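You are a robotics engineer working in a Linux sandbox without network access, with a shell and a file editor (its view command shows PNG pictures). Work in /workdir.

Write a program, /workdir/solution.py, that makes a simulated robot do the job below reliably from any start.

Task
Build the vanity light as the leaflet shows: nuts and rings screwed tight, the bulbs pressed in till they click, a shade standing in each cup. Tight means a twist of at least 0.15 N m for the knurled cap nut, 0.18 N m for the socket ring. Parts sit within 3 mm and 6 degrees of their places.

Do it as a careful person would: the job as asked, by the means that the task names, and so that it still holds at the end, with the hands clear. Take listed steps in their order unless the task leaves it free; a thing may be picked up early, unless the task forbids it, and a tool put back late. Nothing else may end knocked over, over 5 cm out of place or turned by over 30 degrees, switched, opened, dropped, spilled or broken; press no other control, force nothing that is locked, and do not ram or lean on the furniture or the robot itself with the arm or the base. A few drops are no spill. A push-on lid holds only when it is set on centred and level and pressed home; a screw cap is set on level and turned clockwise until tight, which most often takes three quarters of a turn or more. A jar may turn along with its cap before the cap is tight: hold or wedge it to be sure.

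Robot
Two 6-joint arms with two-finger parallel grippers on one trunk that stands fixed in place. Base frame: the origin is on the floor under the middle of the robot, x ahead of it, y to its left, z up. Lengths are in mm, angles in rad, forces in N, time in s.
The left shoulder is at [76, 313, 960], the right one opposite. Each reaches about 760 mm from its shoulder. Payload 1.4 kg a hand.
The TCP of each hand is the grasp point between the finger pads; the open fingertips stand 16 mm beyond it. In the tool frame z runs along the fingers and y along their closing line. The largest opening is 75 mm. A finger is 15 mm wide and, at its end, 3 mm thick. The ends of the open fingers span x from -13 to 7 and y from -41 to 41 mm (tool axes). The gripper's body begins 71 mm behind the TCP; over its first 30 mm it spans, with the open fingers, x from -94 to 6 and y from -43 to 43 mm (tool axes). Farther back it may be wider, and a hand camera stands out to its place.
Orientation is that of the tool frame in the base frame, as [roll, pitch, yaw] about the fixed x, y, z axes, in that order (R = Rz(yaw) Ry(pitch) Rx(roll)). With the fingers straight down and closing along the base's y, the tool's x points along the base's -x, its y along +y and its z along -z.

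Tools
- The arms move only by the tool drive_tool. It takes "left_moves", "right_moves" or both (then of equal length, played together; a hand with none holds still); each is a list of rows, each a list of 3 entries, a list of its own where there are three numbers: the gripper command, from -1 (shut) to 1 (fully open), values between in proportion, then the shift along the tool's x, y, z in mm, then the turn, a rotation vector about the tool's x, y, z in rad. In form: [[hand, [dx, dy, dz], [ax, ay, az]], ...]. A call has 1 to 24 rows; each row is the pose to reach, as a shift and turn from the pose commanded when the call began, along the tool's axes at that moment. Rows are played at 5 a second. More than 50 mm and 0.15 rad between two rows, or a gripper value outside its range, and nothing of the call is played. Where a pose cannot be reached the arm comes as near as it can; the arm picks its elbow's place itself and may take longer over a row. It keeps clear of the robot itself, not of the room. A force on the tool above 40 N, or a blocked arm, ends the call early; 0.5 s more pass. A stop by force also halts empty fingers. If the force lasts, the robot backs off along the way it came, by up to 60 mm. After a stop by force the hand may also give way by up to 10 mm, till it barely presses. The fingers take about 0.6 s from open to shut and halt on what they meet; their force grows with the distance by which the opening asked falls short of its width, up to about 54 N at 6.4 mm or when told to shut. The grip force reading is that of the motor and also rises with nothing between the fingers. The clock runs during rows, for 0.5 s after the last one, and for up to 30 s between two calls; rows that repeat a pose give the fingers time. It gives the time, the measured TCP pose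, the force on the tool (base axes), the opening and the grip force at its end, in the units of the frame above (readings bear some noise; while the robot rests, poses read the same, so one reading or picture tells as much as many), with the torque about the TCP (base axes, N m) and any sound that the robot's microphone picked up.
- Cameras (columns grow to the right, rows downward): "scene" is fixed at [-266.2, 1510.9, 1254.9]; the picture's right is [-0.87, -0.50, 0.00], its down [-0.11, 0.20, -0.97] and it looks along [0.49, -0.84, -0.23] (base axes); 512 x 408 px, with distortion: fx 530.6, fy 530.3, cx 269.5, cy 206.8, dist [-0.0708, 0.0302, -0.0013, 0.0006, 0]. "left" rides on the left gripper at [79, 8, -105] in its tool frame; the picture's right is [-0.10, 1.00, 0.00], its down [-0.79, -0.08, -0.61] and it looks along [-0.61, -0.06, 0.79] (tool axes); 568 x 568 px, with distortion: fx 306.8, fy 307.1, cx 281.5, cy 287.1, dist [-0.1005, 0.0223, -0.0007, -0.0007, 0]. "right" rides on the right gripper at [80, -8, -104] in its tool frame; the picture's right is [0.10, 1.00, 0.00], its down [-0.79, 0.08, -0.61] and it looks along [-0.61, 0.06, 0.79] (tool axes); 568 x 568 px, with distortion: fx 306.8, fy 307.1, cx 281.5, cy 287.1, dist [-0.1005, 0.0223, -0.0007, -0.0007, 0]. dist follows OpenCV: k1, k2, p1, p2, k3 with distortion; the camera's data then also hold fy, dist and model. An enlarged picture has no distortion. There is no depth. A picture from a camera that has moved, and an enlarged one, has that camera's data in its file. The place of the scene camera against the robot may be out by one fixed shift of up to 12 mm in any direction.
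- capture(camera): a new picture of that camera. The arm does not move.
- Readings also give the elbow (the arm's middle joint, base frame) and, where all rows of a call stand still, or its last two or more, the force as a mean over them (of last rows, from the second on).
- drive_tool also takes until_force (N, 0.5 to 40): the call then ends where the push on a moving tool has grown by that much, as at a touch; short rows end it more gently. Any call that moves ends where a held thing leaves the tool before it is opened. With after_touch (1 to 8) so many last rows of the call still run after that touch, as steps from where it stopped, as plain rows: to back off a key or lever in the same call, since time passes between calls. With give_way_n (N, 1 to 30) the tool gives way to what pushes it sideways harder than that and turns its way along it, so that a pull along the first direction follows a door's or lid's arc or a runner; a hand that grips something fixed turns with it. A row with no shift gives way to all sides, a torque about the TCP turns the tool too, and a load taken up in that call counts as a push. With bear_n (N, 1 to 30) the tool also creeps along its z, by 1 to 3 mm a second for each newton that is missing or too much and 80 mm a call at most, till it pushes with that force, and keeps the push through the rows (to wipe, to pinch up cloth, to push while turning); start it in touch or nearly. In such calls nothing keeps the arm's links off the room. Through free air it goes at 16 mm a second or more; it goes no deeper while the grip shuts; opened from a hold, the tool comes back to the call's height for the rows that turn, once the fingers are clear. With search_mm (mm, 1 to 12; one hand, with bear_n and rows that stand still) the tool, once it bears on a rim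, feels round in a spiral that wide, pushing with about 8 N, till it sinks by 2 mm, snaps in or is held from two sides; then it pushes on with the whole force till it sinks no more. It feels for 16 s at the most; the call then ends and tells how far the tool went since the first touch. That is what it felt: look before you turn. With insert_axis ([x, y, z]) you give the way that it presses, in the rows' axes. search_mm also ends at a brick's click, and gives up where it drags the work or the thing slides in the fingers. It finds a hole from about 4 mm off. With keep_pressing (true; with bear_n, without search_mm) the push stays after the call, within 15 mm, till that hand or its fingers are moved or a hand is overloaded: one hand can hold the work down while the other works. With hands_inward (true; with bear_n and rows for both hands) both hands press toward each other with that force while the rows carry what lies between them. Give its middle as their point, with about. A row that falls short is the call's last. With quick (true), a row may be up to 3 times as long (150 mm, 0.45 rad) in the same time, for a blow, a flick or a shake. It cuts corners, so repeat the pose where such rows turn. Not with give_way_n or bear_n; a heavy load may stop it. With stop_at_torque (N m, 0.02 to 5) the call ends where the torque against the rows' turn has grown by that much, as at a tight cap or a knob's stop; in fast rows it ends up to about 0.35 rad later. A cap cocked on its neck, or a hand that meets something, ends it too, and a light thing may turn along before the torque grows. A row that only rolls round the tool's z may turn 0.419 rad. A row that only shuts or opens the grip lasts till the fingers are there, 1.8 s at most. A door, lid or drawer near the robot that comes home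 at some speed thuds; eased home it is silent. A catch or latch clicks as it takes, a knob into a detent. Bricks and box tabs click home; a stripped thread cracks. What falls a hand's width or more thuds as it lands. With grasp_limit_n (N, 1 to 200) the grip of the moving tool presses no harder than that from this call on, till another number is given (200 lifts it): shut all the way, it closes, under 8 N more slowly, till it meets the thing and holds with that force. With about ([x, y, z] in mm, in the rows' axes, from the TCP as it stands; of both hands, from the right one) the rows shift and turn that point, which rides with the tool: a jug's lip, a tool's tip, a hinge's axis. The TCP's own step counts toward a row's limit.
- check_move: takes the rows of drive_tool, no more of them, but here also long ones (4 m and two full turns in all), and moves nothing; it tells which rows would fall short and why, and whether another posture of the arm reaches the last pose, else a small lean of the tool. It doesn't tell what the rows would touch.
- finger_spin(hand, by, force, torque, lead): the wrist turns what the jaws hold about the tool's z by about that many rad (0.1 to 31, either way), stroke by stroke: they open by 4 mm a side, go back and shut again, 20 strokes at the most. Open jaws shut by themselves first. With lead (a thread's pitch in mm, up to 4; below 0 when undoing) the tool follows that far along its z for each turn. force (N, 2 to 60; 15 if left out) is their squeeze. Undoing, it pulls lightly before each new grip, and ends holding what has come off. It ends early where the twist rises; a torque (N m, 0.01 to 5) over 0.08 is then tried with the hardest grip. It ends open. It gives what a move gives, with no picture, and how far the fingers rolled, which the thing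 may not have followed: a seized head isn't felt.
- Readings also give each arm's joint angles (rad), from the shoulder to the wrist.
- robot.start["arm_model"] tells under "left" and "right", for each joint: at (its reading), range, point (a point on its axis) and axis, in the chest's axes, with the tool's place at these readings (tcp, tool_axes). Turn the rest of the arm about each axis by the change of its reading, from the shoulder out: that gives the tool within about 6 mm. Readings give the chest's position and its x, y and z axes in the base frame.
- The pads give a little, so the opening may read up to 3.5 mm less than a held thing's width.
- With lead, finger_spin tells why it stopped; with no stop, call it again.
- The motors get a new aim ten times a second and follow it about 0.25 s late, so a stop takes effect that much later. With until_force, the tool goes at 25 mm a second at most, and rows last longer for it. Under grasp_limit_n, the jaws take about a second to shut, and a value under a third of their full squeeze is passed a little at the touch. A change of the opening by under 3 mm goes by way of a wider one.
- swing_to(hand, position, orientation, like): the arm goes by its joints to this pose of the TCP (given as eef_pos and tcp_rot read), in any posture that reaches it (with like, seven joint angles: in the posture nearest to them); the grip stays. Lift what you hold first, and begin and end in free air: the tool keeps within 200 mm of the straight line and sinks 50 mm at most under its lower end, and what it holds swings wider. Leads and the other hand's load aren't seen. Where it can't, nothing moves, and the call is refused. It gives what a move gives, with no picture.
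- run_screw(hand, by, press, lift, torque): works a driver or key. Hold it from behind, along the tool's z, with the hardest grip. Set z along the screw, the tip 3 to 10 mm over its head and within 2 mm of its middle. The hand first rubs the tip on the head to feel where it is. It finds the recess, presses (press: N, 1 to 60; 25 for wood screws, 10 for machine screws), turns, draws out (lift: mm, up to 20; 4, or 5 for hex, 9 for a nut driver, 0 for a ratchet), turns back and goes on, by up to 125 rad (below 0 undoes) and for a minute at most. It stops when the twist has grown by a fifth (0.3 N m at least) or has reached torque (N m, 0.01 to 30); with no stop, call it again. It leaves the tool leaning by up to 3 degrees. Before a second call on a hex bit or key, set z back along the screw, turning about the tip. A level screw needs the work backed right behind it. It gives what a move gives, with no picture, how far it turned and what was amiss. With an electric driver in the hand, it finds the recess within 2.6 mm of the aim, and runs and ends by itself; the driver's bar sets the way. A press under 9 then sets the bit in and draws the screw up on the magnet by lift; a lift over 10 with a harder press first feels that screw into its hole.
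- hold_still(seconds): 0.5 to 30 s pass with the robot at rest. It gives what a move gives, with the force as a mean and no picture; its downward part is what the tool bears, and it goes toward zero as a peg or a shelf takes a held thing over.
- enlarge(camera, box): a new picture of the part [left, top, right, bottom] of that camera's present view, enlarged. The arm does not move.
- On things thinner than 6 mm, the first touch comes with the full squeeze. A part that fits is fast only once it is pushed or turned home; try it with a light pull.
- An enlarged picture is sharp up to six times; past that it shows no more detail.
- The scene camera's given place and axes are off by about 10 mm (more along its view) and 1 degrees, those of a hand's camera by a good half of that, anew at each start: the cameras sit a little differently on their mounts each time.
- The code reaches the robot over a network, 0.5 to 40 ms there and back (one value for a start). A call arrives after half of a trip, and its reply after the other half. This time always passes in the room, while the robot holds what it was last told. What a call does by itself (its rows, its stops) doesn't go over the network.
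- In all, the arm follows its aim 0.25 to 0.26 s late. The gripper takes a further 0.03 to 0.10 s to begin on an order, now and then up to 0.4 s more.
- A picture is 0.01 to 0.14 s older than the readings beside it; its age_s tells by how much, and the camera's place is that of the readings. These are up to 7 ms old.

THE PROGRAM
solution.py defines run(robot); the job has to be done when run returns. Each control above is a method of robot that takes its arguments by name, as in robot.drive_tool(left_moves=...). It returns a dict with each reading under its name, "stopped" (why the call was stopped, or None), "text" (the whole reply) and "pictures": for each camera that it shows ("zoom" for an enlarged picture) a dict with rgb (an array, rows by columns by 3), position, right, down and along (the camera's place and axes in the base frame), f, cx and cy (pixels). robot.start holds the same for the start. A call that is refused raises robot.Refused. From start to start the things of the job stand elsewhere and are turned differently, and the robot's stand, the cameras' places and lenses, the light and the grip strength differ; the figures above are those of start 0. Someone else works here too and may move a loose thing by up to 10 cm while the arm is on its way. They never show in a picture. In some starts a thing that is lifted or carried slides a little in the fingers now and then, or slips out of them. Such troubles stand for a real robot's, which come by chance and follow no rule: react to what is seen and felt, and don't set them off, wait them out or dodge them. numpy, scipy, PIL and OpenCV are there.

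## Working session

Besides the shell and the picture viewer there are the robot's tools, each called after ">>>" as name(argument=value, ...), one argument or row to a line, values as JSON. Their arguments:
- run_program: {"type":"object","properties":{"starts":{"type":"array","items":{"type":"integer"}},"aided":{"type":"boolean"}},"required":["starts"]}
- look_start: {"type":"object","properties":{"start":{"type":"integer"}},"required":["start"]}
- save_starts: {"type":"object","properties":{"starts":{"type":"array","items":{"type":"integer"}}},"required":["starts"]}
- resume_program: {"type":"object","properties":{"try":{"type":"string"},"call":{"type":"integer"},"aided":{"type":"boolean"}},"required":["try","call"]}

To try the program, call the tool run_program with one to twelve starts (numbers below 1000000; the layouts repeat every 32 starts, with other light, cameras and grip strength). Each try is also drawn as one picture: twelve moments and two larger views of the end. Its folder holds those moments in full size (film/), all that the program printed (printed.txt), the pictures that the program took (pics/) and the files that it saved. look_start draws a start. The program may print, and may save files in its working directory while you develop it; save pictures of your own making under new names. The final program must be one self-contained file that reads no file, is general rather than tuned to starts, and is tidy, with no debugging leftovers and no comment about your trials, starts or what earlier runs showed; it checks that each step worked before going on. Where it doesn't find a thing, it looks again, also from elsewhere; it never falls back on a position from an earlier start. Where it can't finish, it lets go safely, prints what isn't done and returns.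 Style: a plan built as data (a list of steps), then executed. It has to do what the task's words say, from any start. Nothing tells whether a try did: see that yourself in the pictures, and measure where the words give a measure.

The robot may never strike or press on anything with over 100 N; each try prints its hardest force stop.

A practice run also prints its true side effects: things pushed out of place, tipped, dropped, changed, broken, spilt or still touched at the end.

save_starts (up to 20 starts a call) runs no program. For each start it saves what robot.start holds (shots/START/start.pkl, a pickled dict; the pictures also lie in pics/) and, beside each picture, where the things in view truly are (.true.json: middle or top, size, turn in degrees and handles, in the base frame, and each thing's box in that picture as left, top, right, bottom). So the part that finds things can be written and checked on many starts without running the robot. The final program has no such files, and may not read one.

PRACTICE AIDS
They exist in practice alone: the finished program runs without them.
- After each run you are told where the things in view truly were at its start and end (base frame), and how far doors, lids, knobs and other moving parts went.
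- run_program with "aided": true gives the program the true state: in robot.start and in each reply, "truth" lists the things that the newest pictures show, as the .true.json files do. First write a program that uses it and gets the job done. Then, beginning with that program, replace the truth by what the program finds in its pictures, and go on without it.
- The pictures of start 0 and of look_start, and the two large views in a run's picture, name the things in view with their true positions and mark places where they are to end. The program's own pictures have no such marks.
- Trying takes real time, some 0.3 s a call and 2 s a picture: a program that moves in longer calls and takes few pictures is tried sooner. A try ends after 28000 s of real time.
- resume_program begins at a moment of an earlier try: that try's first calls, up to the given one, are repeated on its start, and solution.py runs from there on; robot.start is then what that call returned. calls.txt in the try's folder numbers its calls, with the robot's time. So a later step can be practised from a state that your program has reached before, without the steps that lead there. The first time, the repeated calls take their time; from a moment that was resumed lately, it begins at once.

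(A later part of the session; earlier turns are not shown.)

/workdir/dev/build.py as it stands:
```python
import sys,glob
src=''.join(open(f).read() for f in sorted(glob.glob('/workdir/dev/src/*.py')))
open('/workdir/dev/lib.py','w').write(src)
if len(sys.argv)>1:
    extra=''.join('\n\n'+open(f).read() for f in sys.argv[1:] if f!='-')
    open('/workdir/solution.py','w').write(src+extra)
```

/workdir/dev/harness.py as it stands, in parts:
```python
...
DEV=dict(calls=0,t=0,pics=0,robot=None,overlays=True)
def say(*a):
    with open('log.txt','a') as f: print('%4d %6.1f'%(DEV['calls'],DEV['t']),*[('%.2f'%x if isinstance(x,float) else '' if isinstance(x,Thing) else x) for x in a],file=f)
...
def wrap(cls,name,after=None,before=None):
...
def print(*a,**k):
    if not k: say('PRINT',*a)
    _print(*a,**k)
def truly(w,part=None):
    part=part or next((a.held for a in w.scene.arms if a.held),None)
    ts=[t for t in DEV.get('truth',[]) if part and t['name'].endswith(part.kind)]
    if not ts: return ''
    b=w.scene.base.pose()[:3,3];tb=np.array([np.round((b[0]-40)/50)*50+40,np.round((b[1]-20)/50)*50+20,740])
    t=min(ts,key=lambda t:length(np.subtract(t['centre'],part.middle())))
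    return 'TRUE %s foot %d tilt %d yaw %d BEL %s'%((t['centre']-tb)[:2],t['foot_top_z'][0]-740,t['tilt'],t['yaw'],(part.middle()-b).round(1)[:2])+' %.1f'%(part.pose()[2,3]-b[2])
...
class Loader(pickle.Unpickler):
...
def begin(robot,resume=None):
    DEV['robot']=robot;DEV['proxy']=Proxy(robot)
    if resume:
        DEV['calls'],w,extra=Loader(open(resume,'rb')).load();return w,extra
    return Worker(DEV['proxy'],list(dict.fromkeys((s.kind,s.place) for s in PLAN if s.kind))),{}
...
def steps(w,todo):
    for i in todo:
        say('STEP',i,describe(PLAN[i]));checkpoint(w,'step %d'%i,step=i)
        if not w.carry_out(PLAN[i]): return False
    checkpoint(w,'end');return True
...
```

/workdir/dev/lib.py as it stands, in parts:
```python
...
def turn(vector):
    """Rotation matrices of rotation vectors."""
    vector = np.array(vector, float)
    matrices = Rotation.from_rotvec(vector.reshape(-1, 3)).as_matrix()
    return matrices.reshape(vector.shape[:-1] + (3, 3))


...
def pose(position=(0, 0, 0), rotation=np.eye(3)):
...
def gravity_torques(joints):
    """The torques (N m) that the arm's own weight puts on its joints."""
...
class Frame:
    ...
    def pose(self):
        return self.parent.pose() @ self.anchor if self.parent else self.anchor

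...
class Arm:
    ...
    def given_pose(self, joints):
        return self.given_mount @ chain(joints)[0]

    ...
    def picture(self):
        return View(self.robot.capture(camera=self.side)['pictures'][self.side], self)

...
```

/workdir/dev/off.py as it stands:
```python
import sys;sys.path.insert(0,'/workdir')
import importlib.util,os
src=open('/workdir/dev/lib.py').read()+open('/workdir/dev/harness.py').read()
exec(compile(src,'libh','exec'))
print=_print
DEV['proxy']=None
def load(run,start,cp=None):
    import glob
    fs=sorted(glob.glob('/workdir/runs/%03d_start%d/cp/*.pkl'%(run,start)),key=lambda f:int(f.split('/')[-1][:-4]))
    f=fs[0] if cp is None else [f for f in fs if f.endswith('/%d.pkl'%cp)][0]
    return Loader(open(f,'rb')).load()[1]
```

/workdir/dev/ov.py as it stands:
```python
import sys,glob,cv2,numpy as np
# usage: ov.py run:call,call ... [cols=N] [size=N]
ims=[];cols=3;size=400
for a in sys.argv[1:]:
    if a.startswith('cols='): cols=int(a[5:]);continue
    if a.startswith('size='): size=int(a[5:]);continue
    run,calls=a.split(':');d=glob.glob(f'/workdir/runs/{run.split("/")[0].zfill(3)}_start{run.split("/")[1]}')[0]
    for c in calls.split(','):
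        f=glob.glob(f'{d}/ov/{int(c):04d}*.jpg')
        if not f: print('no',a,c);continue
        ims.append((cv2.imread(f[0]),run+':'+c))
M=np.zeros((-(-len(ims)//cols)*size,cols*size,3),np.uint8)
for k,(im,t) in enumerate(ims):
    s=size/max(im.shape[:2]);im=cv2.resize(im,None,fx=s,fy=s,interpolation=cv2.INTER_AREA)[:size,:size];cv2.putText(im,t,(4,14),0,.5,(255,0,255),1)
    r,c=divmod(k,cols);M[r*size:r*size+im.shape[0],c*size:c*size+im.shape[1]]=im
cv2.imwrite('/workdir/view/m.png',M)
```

```bash
cd /workdir; cat > dev/tr <<'E'
#!/bin/bash
# usage: tr run start pattern before : lines before each matching PRINT
grep -av "None [a-z]* joints allow a turn[^|]*$" /workdir/runs/$(printf %03d $1)_start$2/log.txt | grep -av "TROUBLE in" | grep -a -m${5:-9} -B${4:-6} "PRINT.*$3" | sed 's/\[ */[/g; s/  */ /g; s/\. / /g; s/\.\]/]/g; s/, / /g' | cut -c1-${W:-170}
E
chmod +x dev/tr; dev/tr 32 2 "ring does not" 4; dev/tr 32 7 "ring does not" 4
```

```text
 575 1362.0 check_seat left ring(543,24,802) -110.0 62.6 62.6
 576 1362.0 see l wide bas0.57
 577 1362.0 see l zoom bas0.51 rin0.50
 577 1362.0 >> seat [0.25 0.05 3.38] TRUE [0 110] foot 63 tilt 0 yaw -166 BEL [0.8 109.8] 66.0
 577 1362.0 PRINT screw tight the ring at -110 mm: the ring does not sit in its place
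--
 631 1464.1 check_seat left ring(542,24,802) -110.0 62.6 62.6
 632 1464.1 see l wide bas0.51
 633 1464.1 see l zoom bas0.50 rin0.59
 633 1464.1 >> seat [0.39 0.34 3.35] TRUE [0 110] foot 63 tilt 0 yaw -167 BEL [1 109.7] 65.9
 633 1464.1 PRINT screw tight the ring at -110 mm: the ring does not sit in its place
 919 1650.6 check_seat left ring(581,30,802) -110.0 62.6 62.6
 920 1650.6 see l wide bas0.36
 921 1650.6 see l zoom bas0.43 rin0.55
 921 1650.6 >> seat [-0.11 -0.1 3.33] TRUE [0 0] foot 63 tilt 0 yaw -142 BEL [0.1 110.1] 65.9
 921 1650.6 PRINT screw tight the ring at -110 mm: the ring does not sit in its place
--
1030 1867.2 check_seat left ring(581,30,802) -110.0 62.6 62.6
1031 1867.2 see l wide bas0.51
1032 1867.2 see l zoom bas0.36 rin0.57
1032 1867.2 >> seat [-0.49 -0.07 4.23] TRUE [0 0] foot 63 tilt 0 yaw -142 BEL [0.1 110.5] 66.8
1032 1867.2 PRINT screw tight the ring at -110 mm: the ring does not sit in its place
--
1088 1996.4 check_seat left ring(581,30,802) -110.0 62.6 62.6
1089 1996.4 see l wide bas0.47
1090 1996.4 see l zoom bas0.30 rin0.47
1090 1996.4 >> seat [-0.35 -0.39 3.43] TRUE [0 0] foot 63 tilt 0 yaw -142 BEL [-0.2 110.4] 66.0
1090 1996.4 PRINT screw tight the ring at -110 mm: the ring does not sit in its place
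```

```bash
cd /workdir; python3 dev/ov.py 32/2:576,577 32/7:921 size=560 cols=3; W=200 dev/lg 32 2 560 577 "back" | tail -12
```

```text
 569 1355.1 tighten left 0.06
 570 1356.0 grip l (0 200) 30.90 57.90
 571 1357.0 mv l 1 at [539 21 835] asked [0 -10 18 -17 -7 -22] err [2 3 -9 8 5 17] [1.5 0.6 0.8] lag [-2 -30 22 -23 -16 -28] F [4.8 -6.7 -0.7] w 30.90
 572 1357.0 >> tighten 0.40 yaw -166.00 hand 117.08 
 575 1362.0 mv l 4 at [539 23 873] asked [1 -37 -55 90 -0 -1] err [3 3 -3 4 -1 -4] [0.5 1.8 -1.2] lag [1 -30 -16 11 1 -7] F [1.2 0.3 -2.8] w 42.00
 575 1362.0 check_seat left ring(543,24,802) -110.0 62.6 62.6
 576 1362.0 see l wide bas0.57
 577 1362.0 see l zoom bas0.51 rin0.50
 577 1362.0 >> seat [0.25 0.05 3.38] TRUE [0 110] foot 63 tilt 0 yaw -166 BEL [0.8 109.8] 66.0
 577 1362.0 TROUBLE in check_seat the ring does not sit in its place
 577 1362.0 PRINT screw tight the ring at -110 mm: the ring does not sit in its place
 577 1362.0 withdraw left
```

View /workdir/view/m.png

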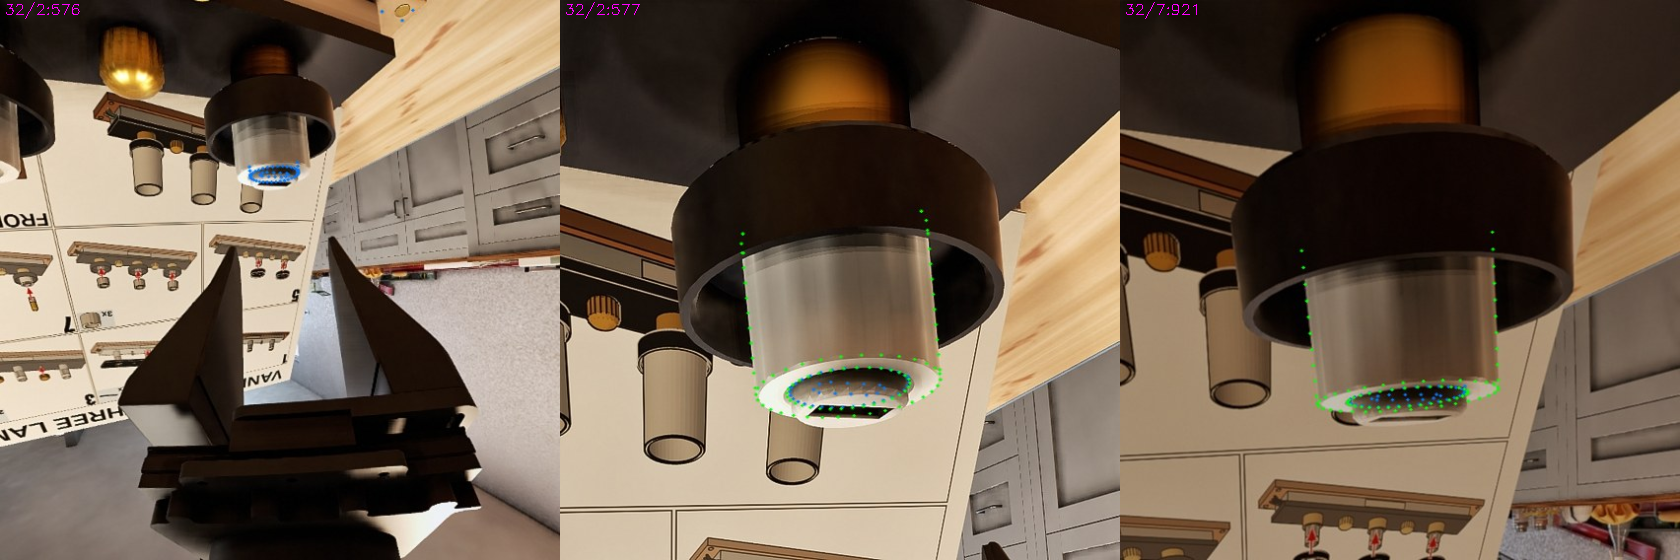

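```bash
cd /workdir; for s in 1 5 12; do W=150 dev/tr 32 $s "shade does not" 16 | grep -v " mv \|check_seat\|let_go"; done
```

```text
 806 1737.7 enter right 
 808 1739.6 see r zoom bas0.47 sha0.72
 810 1748.5 >> dragged 1 [-5.21 -0.9 -10.46 0.98 -1.02 0.47] [0.9 1.1 -0.5] 
 811 1751.5 >> righted [-4.61 -1.8 -9.96 -0.01 0.25 -0.03] 
 812 1751.5 see r zoom bas0.51 sha0.59
 812 1751.5 >> entered [-0.46 -0.12 -9.25 2.1 -2.48 -0.23] [0.72 0.68 0.14] TRUE [-3 -3] foot 63 tilt 5 yaw -76 BEL [-2.2 -1.7] 65.2
 812 1751.5 lower right 
 812 1751.5 >> lowered 0 [-0.46 0.12 2.85] TRUE [-3 -3] foot 63 tilt 5 yaw -76 BEL [-2.2 -1.7] 65.2
 815 1755.2 see r wide bas0.59
 816 1755.2 see r zoom bas0.52 sha0.88
 816 1755.2 >> seat [-1 0.64 2.85] TRUE [1 0] foot 63 tilt 0 yaw -75 BEL [0.8 1 ] 65.2
 816 1755.2 PRINT put on the shade at +0 mm: the shade does not sit in its place
 884 2022.6 enter left 
 886 2024.5 see l zoom sha0.60
 888 2033.5 >> dragged 1 [-2.35 2.8 -9.99 -0.88 -1.84 0.13] [2.0 -1.6 -0.5] 
 889 2036.4 >> righted [-3.25 2.57 -8.47 0.06 -0.02 -0.27] 
 890 2036.4 see l zoom sha0.59
 890 2036.4 >> entered [-1.2 1.69 -8.75 -0.73 -1.92 -0.29] [0.92 -0.4 -0.01] TRUE [-3 111] foot 65 tilt 4 yaw 55 BEL [-3.1 112.2] 65.7
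 890 2036.4 lower left 
 890 2036.4 >> lowered 0 [0.19 2.06 3.35] TRUE [-3 111] foot 65 tilt 4 yaw 55 BEL [-3.1 112.2] 65.7
 893 2040.2 see l wide bas0.67
 894 2040.2 see l zoom sha0.85
 894 2040.2 >> seat [1.74 1.17 2.96] TRUE [2 109] foot 63 tilt 0 yaw 55 BEL [0.7 108.2] 65.3
 894 2040.2 PRINT put on the shade at -110 mm: the shade does not sit in its place
1009 2477.5 TEXT drive_tool None stops so far: 1 the hardest at 40 N
1009 2477.5 >> dragged 1 [-2.15 2.42 -10.38 -1.48 -1.91 0.47] [3.4 -2.5 -0.3] 
1010 2480.5 TEXT drive_tool None stops so far: 1 the hardest at 40 N
1010 2480.5 >> righted [-2.97 2.12 -9.11 0.08 -0.04 -0.05] 
1011 2480.5 see l zoom bas0.57 sha0.64
1011 2480.5 >> entered [-0.94 1.52 -9.52 -0.9 -1.7 0.02] [0.82 -0.55 0.14] TRUE [-3 2] foot 64 tilt 3 yaw -158 BEL [-2.1 2.2] 64.9
1011 2480.5 lower left 
1011 2480.5 >> lowered 0 [-0.05 1.78 2.58] TRUE [-3 2] foot 64 tilt 3 yaw -158 BEL [-2.1 2.2] 64.9
1012 2481.7 TEXT drive_tool None stops so far: 1 the hardest at 40 N
1013 2484.2 TEXT drive_tool None stops so far: 1 the hardest at 40 N
1014 2484.2 see l wide bas0.43
1015 2484.2 see l zoom sha0.88
1015 2484.2 >> seat [0.95 0.81 3.01] TRUE [1 -1] foot 63 tilt 0 yaw -157 BEL [0.9 -0.8] 65.3
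1015 2484.2 PRINT put on the shade at +0 mm: the shade does not sit in its place
```

```bash
cd /workdir; W=200 dev/tr 32 7 "was stopped" 14 | grep -v "swing_to"; echo; W=200 dev/tr 32 12 "was stopped" 12 | grep -v "swing_to"
```

```text
 51 101.1 see r wide bas0.70 bar0.76
 52 104.1 mv r 10 at [598 -122 889] asked [-129 828 -1740 1001 28 172] err [-2 -23 -24 -34 3 5] [14.4 2.6 20 ] lag [-3 32 -1 43 26 6] F [-9.0 -1.1 -1.1] w 55.50
 53 104.1 see r wide 
 54 104.1 see r wide bar0.82
 54 104.1 enter right 
 55 106.4 mv r 6 at [579 -125 855] asked [13 -192 484 -323 -29 -12] err [-2 8 -2 2 3 -4] [-0.8 -0.5 -3.5] lag [6 -47 8 -28 2 -6] F [9.2 1.4 -2.5] w 55.50
 56 106.4 see r wide bar0.80
 58 115.5 >> dragged 1 [1.59 1.02 -15.74 -0.25 -5.95 -0.05] [-1.0 -0.4 -0.6] 
 59 118.4 >> righted [10.89 0.97 -14.49 -0.76 -1.57 -0.23] 
 60 118.4 see r wide bas0.12 bar0.67
 60 118.4 >> entered [10.89 1.04 -14.65 -0.89 -1.53 -0.21] [-0.06 0.94 -0.33] TRUE [-1 -1] foot 71 tilt 2 yaw -90 BEL [10.8 1.1] 76.8
 61 120.7 TEXT drive_tool stopped in row 7 (right hand): the force on the tool passed its limit at 40 N (the readings are from after the stop); the commanded pose is now the measured one stops so far:
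 63 122.1 PRINT put on the bar at +0 mm: the right arm was stopped: stopped in row 7 (right hand): the force on the tool passed its limit at 40 N (the readings are from after the stop); the commanded 

 137 271.5 grip l (0 35) 21.80 33.70
 138 273.2 mv l 4 at [472 164 801] asked [2 -113 -27 141 -1 -1] err [2 2 -8 10 0 -2] [0.9 0.7 0.5] lag [3 -30 -12 3 -11 -9] F [-0.7 0.2 -2.7] w 21.80
 139 273.2 see l zoom bas0.45 nut0.59
 140 275.4 mv l 6 at [534 25 828] asked [-228 303 -658 336 134 180] err [-1 4 -4 0 -19 -12] [-1 -3.1 -0.9] lag [5 16 -16 13 8 1] F [-6.7 3.1 -0.1] w 21.80
 141 275.4 see l wide bas0.67
 142 275.4 see l zoom bas0.58 nut0.67
 142 275.4 enter left 
 143 278.5 mv l 10 at [528 33 812] asked [-8 -97 333 -432 50 6] err [1 7 -2 11 -1 3] [-1.9 1.9 -4.8] lag [-6 -36 14 -29 12 8] F [6.2 -2.0 -1.9] w 21.80
 144 278.5 see l zoom bas0.61 nut0.63
 146 287.1 TEXT drive_tool stopped in row 23 (left hand): the force on the tool passed its limit at 40 N (the readings are from after the stop); the commanded pose is now the measured one stops so far
 148 288.5 PRINT put on the nut at -55 mm: the left arm was stopped: stopped in row 23 (left hand): the force on the tool passed its limit at 40 N (the readings are from after the stop); the commanded
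```

```bash
cd /workdir; W=220 dev/lg 32 12 128 152 | grep -a "choice\|mv l\|dragged\|TEXT d" | tail -9; python3 - <<'E'
import re,glob,numpy as np
for f in sorted(glob.glob('runs/032_start*/log.txt'))+sorted(glob.glob('runs/029_start*/log.txt')):
    kind=tilt=None;out=[]
    for l in open(f,errors='ignore'):
        w=l.split()
        if len(w)>3 and w[2]=='fetch': kind=w[3]
        if '>> choice' in l: tilt=float(w[6])
        if '>> dragged' in l:
            F=np.array(eval(l[l.rindex('['):l.rindex(']')+1]));
            if np.linalg.norm(F)>11: out.append('%s t%.0f F%.0f'%(kind,tilt,np.linalg.norm(F)))
    print(f[5:16],out)
E
python3 dev/ov.py 32/7:56,60 32/12:144 size=560 cols=3
```

```text
 136 270.4 mv l 3 at [471 163 760] asked [0 13 0 0 0 0] err [0 -1 0 -2 -0 0] [0.4 -0.2 0.5] lag [-0 22 -3 2 0 -0] F [-1.2 0.7 2.6] w 39.00
 138 273.2 mv l 4 at [472 164 801] asked [2 -113 -27 141 -1 -1] err [2 2 -8 10 0 -2] [0.9 0.7 0.5] lag [3 -30 -12 3 -11 -9] F [-0.7 0.2 -2.7] w 21.80
 140 275.4 mv l 6 at [534 25 828] asked [-228 303 -658 336 134 180] err [-1 4 -4 0 -19 -12] [-1 -3.1 -0.9] lag [5 16 -16 13 8 1] F [-6.7 3.1 -0.1] w 21.80
 143 278.5 mv l 10 at [528 33 812] asked [-8 -97 333 -432 50 6] err [1 7 -2 11 -1 3] [-1.9 1.9 -4.8] lag [-6 -36 14 -29 12 8] F [6.2 -2.0 -1.9] w 21.80
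 146 287.1 TEXT drive_tool stopped in row 23 (left hand): the force on the tool passed its limit at 40 N (the readings are from after the stop); the commanded pose is now the measured one stops so far: 1 the hardest at 4
 149 291.1 TEXT drive_tool None stops so far: 1 the hardest at 40 N
 149 291.1 mv l 9 at [534 30 903] asked [4 -183 -139 323 -3 -3] err [3 4 -1 1 -5 -1] [0.2 0.8 -2 ] lag [2 -32 -19 11 -5 -10] F [0.3 -1.5 -3.7] w 21.70
 150 295.2 TEXT drive_tool None stops so far: 1 the hardest at 40 N
 150 295.2 mv l 10 at [298 -96 782] asked [-486 44 338 -204 -144 -164] err [-0 2 6 10 -5 1] [-3.3 3.5 -3.6] lag [-4 18 6 -27 -6 -12] F [0.2 0.5 2.0] w 21.70
032_start1/ []
032_start11 []
032_start12 []
032_start14 []
032_start2/ []
032_start4/ []
032_start5/ []
032_start7/ ['nut t43 F12']
029_start0/ []
029_start10 []
029_start13 []
029_start14 []
029_start3/ ['bar t34 F12']
029_start6/ ['nut t26 F12', 'nut t34 F11']
029_start8/ ['nut t26 F12']
029_start9/ ['nut t52 F14']
```

View /workdir/view/m.png

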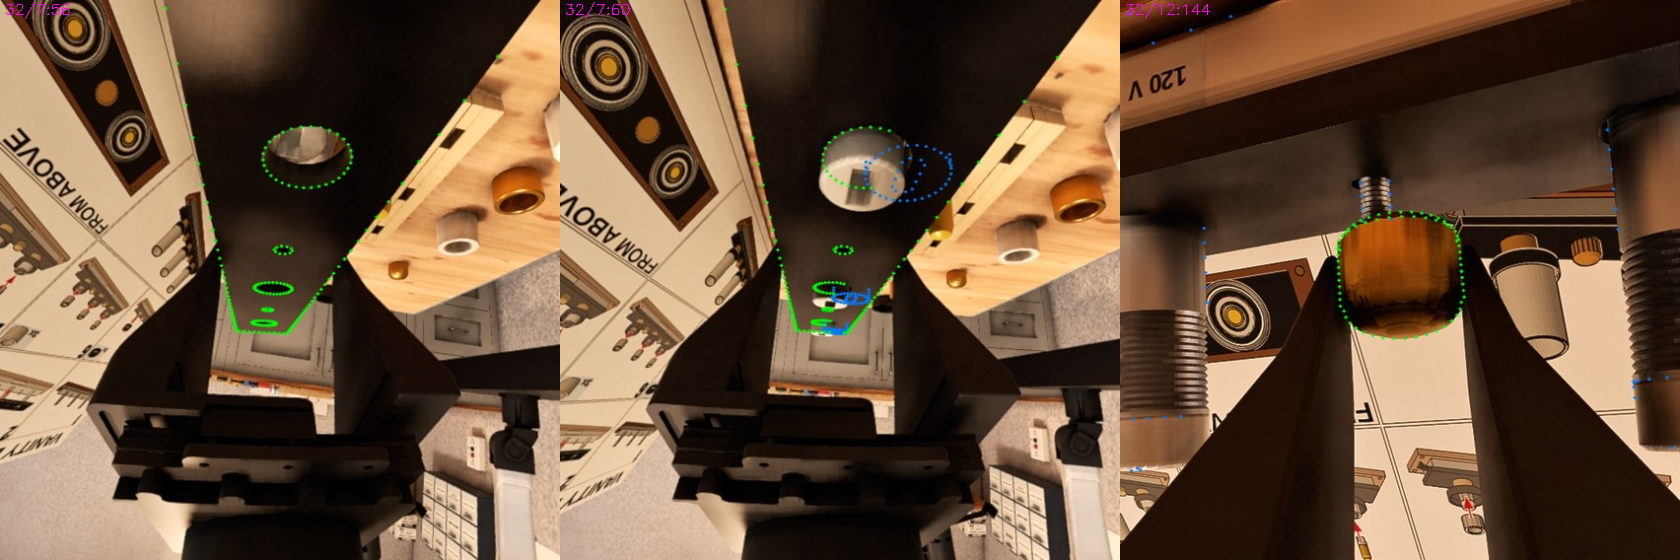

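```bash
cd /workdir/dev; cat > p7.py <<'E'
from off import *
import glob
np.set_printoptions(precision=1,suppress=True,linewidth=200,sign=' ')
for s in (1,2,4,5,7,12):
    fs=sorted(glob.glob('/workdir/runs/032_start%d/cp/*.pkl'%s),key=lambda f:int(f.split('/')[-1][:-4]))
    w=Loader(open(fs[-1],'rb')).load()[1]
    for a in w.scene.arms:
        sd=np.sqrt(np.diag(w.scene.belief.covariance)[a.block]).reshape(3,6)
        print(s,a.side[0],'off',a.errors[0]*1e3,'sag',a.errors[1]*1e3,'sd',sd[1]*1e3)
E
python3 p7.py; cat > x12.py <<'E'
ATTEMPTS=1
def _d(r,m,arm,*a,**k): say('   drv',arm.side[0],'q',(arm.joints*1e3).round(0),'lag',((arm.aim-arm.joints)*1e3).round(0),'F',arm.reply[arm.side+'_contact_force'],'T',arm.reply[arm.side+'_wrist_torque'],'g',gravity_torques(arm.joints),arm.pose()[:3,3],arm.opening)
def _peek(r,m,arm,*a,**k):
    arm.picture();say('   peek',truly(DEV['w']))
wrap(Arm,'drive',_d);wrap(Arm,'drag',_peek);wrap(Arm,'wriggle',_peek);wrap(Arm,'steady',_peek)
@guarded
def run(robot):
    w,_=begin(robot,'/workdir/runs/032_start7/cp/40.pkl');DEV['w']=w
    steps(w,[1])
E
ls ../runs/032_start7/cp | sort -n | head -3; python3 build.py harness.py x12.py
```

```text
1 l off [ -3.7   9.4  -4.5  13.2  -7.5 -43.4] sag [ 0.   1.1 -0.2 10.7 11.   0.3] sd [ 1.   0.1  0.6  1.3  5.1  7. ]
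1 r off [-4.   5.  -0.8 31.9 -4.9 -6.3] sag [  0.    0.8   0.7   8.7  17.3   0.2] sd [ 1.   0.2  0.9  1.4  4.9  7. ]
2 l off [ -6.5  -7.1  11.2 -40.6 -14.8  44.9] sag [ 0.   0.8  0.5  6.9  8.1  0.2] sd [ 1.   0.2  1.   1.5  4.7  7. ]
2 r off [  9.5 -10.2   6.1  -2.3 -47.8 -10.4] sag [ 0.   1.   0.3  8.2 15.7 -0.1] sd [ 1.   0.2  0.6  1.3  3.7  7. ]
4 l off [  1.5 -10.8   6.3  -7.   10.2 -17.6] sag [  0.    1.    0.2   9.5  16.1   0.1] sd [ 1.   0.2  0.8  1.5  5.   7. ]
4 r off [  2.2  -5.3   1.9 -23.7  14.9  73.5] sag [  0.    0.9   0.5   6.8  11.1   0.3] sd [ 1.   0.1  0.6  1.3  3.8  7. ]
5 l off [-7.3 -7.2  3.8 23.1 39.8 52.5] sag [  0.    0.9   0.1   8.5  16.4   0.1] sd [ 1.   0.2  0.9  1.4  4.2  7. ]
5 r off [  3.8   4.8   1.4  18.1   1.2  66.2] sag [  0.    0.9   0.7   8.2  15.5   0.4] sd [ 1.   0.2  0.7  1.4  3.8  7. ]
7 l off [  0.9   2.5   2.5 -37.   -0.  -96.1] sag [ 0.   0.8  1.3  9.1  4.7  0.2] sd [ 1.   0.3  1.1  1.9  6.4  7. ]
7 r off [-6.4 -4.7  8.3 82.3  9.3 55.3] sag [  0.    0.7   2.7   4.8  12.2   1.1] sd [ 1.   0.2  0.7  1.7  4.8  7. ]
12 l off [ -2.3  -0.5   6.5  11.7  -3.7 -43.4] sag [ 0.   1.2 -0.2  7.5 11.3  0.4] sd [ 1.   0.2  0.6  1.2  4.4  7. ]
12 r off [  7.4  -7.3   3.8  -8.6 -20.2 -57.5] sag [ 0.   1.3 -0.   8.2 16.8 -0.1] sd [ 1.   0.1  0.7  1.3  3.8  7. ]
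40.pkl
137.pkl
161.pkl
```

>>> resume_program(
  try="032_start7",
  call=40,
  aided=true,
)

```text
start 7: the program ran to its end; ended at 99 s after 27 calls; force stops 1, the hardest at 40 N; side effects: light cover is still touched; picture: runs/033_start7/film.png
truly, at the start (base frame, mm): cover bar middle [362.0, -94.0, 744.0], turned -91.0 degrees; stem sleeve middle [488.0, 120.0, 750.0], turned 16.0 degrees; shade cup middle [483.0, 199.0, 748.0], turned -75.0 degrees; opal shade middle [437.0, -401.0, 782.0], turned -23.0 degrees; stem sleeve middle [538.0, -11.0, 750.0], turned 102.0 degrees; shade cup middle [585.0, 182.0, 748.0], turned 116.0 degrees; opal shade middle [539.0, -348.0, 782.0], turned -103.0 degrees; stem sleeve middle [429.0, -103.0, 750.0], turned -87.0 degrees; shade cup middle [752.0, 201.0, 748.0], turned 22.0 degrees; opal shade middle [452.0, -250.0, 782.0], turned -102.0 degrees; knurled cap nut middle [437.0, 64.0, 749.0], turned -51.0 degrees; knurled cap nut middle [428.0, -312.0, 749.0], turned -113.0 degrees; socket ring middle [433.0, -41.0, 753.0], turned -102.0 degrees; capsule bulb middle [549.0, -166.0, 766.0], turned -112.0 degrees; socket ring middle [352.0, -341.0, 753.0], turned -35.0 degrees; capsule bulb middle [530.0, -102.0, 766.0], turned -112.0 degrees
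truly, at the end (base frame, mm): cover bar middle [591.0, -81.0, 826.0], turned -90.0 degrees; stem sleeve middle [488.0, 120.0, 750.0], turned 16.0 degrees; shade cup middle [483.0, 199.0, 748.0], turned -75.0 degrees; opal shade middle [437.0, -401.0, 782.0], turned -23.0 degrees; stem sleeve middle [538.0, -11.0, 750.0], turned 102.0 degrees; shade cup middle [585.0, 182.0, 748.0], turned 116.0 degrees; opal shade middle [539.0, -348.0, 782.0], turned -103.0 degrees; stem sleeve middle [429.0, -103.0, 750.0], turned -87.0 degrees; shade cup middle [752.0, 201.0, 748.0], turned 22.0 degrees; opal shade middle [452.0, -250.0, 782.0], turned -102.0 degrees; knurled cap nut middle [437.0, 64.0, 749.0], turned -51.0 degrees; knurled cap nut middle [428.0, -312.0, 749.0], turned -113.0 degrees; socket ring middle [433.0, -41.0, 753.0], turned -102.0 degrees; capsule bulb middle [549.0, -166.0, 766.0], turned -112.0 degrees; socket ring middle [352.0, -341.0, 753.0], turned -35.0 degrees; capsule bulb middle [530.0, -102.0, 766.0], turned -112.0 degrees
put on the bar at +0 mm: the right arm was stopped: stopped in row 8 (right hand): the force on the tool passed its limit at 40 N (the readings are from after the stop); the commanded pose is now the measured one
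```

```bash
cd /workdir; W=230 dev/lg 33 7 51 70 | grep -a "drv\|peek\|>>" | tail -14
```

```text
 51 77.6 drv r q [356 312 698 -1342 552 1082] lag [-0 -32 -17 -2 16 9] F [-0.5 0.8 -5.1] T [-0.08 -0.05 -0.04] g [0 6.17 3.79 0.41 -0.21 -0 ] [356.21 -138.51 800.41] 55.40
 53 80.8 drv r q [225 1104 -1040 -391 587 1253] lag [-2 46 -30 58 21 2] F [-8.7 -0.8 -0.6] T [-0.15 -0.09 -0.12] g [0 11.98 5.05 0.42 -0.22 -0.01] [597.64 -122.76 888.63] 55.40
 56 83.2 drv r q [236 932 -586 -698 560 1239] lag [6 -48 15 -32 5 -10] F [9.6 1.6 -1.8] T [-0.02 0.01 0.07] g [0 11.36 5.13 0.45 -0.21 -0.01] [580 -125.52 855.78] 55.40
 58 86.9 drv r q [237 932 -590 -695 558 1240] lag [-1 -14 -7 -13 19 0] F [1.8 0.3 -1.6] T [-0.09 0.01 -0.02] g [0 11.36 5.13 0.45 -0.21 -0.01] [580.08 -124.83 856.97] 55.40
 59 86.9 peek TRUE [-4 -1] foot 93 tilt 6 yaw -90 BEL [-1.9 0.6] 98.3
 60 92.3 drv r q [238 963 -576 -738 555 1237] lag [0 19 -8 -8 10 17] F [-2.1 -0.5 -0.1] T [-0.04 0.05 -0.05] g [0 11.48 5.1 0.45 -0.21 -0.01] [582.86 -124.71 838.47] 55.40
 61 92.3 peek TRUE [0 -1] foot 76 tilt 6 yaw -90 BEL [0.9 0.6] 79.7
 61 92.3 >> dragged 1 [1.35 0.63 -11.73 -0.15 -6.21 -0.13] [-2.1 -0.5 -0.1] 
 62 95.3 drv r q [232 1166 -957 -475 562 1239] lag [-4 -2 -20 47 23 6] F [0.9 2.0 -2.1] T [-0.1 -0.07 -0.19] g [0 12.18 5.04 0.34 -0.22 -0.01] [593.3 -124.33 833.86] 55.40
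 63 95.3 peek TRUE [-1 -1] foot 68 tilt 2 yaw -90 BEL [10.3 0.8] 74.4
 63 95.3 >> righted [10.35 0.77 -16.98 -0.85 -1.49 -0.25] 
 64 95.3 >> entered [10.35 0.81 -17.07 -0.88 -1.44 -0.25] [-0.06 0.94 -0.33] TRUE [-1 -1] foot 68 tilt 2 yaw -90 BEL [10.3 0.9] 74.3
```

```bash
cd /workdir/dev; ls ../runs/033_start7/pics | tail -12 | tr '\n' ' '; cat > p8.py <<'E'
from off import *
import glob
w=load(32,7,40);a=w.scene.arms[1]
print(a.errors*1e3,a.mount.pose())
Q=np.array([[237,932,-590,-695,558,1240],[238,963,-576,-738,555,1237],[232,1166,-957,-475,562,1239]])/1e3
for q in Q: print('given',a.given_pose(q)[:3,3],'true',a.pose(q)[:3,3],'cam',(a.given_pose(q)@[80,-8,-104,1])[:3])
for f in sorted(glob.glob('/workdir/runs/033_start7/pics/*.json'))[-8:]:
    if 'true' not in f: d=json.load(open(f));print(f[-16:],d['position'],d['along'])
E
python3 p8.py
```

```text
068_right.json 068_right.png 070_right.json 070_right.png 073_right.json 073_right.png 076_right.json 076_right.png 078_right.json 078_right.png 079_right.json 079_right.png [[-9.65 -2.09  3.16 93.96  6.04 55.26]
 [ 0.    0.43  0.46  9.15  2.19 -0.04]
 [ 0.56  0.18  0.81  1.48  0.07  1.63]] [[   1.      0.     -0.01   75.39]
 [  -0.      1.      0.   -296.7 ]
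 [   0.01   -0.      1.    954.26]
 [   0.      0.      0.      1.  ]]
given [ 583.64 -119.25  864.33] true [ 580.02 -125.72  856.74] cam [ 579.63 -245.17  901.87]
given [ 586.33 -118.5   846.12] true [ 582.82 -125.06  838.59] cam [ 582.13 -244.3   884.01]
given [ 595.85 -118.52  839.51] true [ 592.51 -125.    833.84] cam [ 594.6  -243.79  879.33]
s/064_right.json [358.1, -257.7, 844.8] [0.0094, 0.9602, -0.2791]
s/067_right.json [597.3, -245.2, 933.5] [0.0171, 0.9638, -0.2662]
s/068_right.json [598.1, -245.0, 935.5] [0.0181, 0.9642, -0.2647]
s/070_right.json [578.8, -246.8, 902.7] [0.0326, 0.9589, -0.2818]
s/073_right.json [579.0, -246.1, 904.1] [0.0312, 0.9585, -0.2832]
s/076_right.json [581.7, -245.5, 885.7] [0.0331, 0.9573, -0.2872]
s/078_right.json [594.3, -244.8, 881.3] [0.0108, 0.9532, -0.3018]
s/079_right.json [594.3, -244.8, 881.3] [0.0108, 0.9532, -0.3018]
```

```bash
cd /workdir; python3 - <<'E'
import cv2,numpy as np
a,b=[cv2.imread('runs/033_start7/pics/%03d_right.png'%i) for i in (76,78)]
cv2.imwrite('view/m.png',np.hstack([a,b,cv2.addWeighted(a,.5,b,.5,0)]))
E
```

```text
(no output)
```

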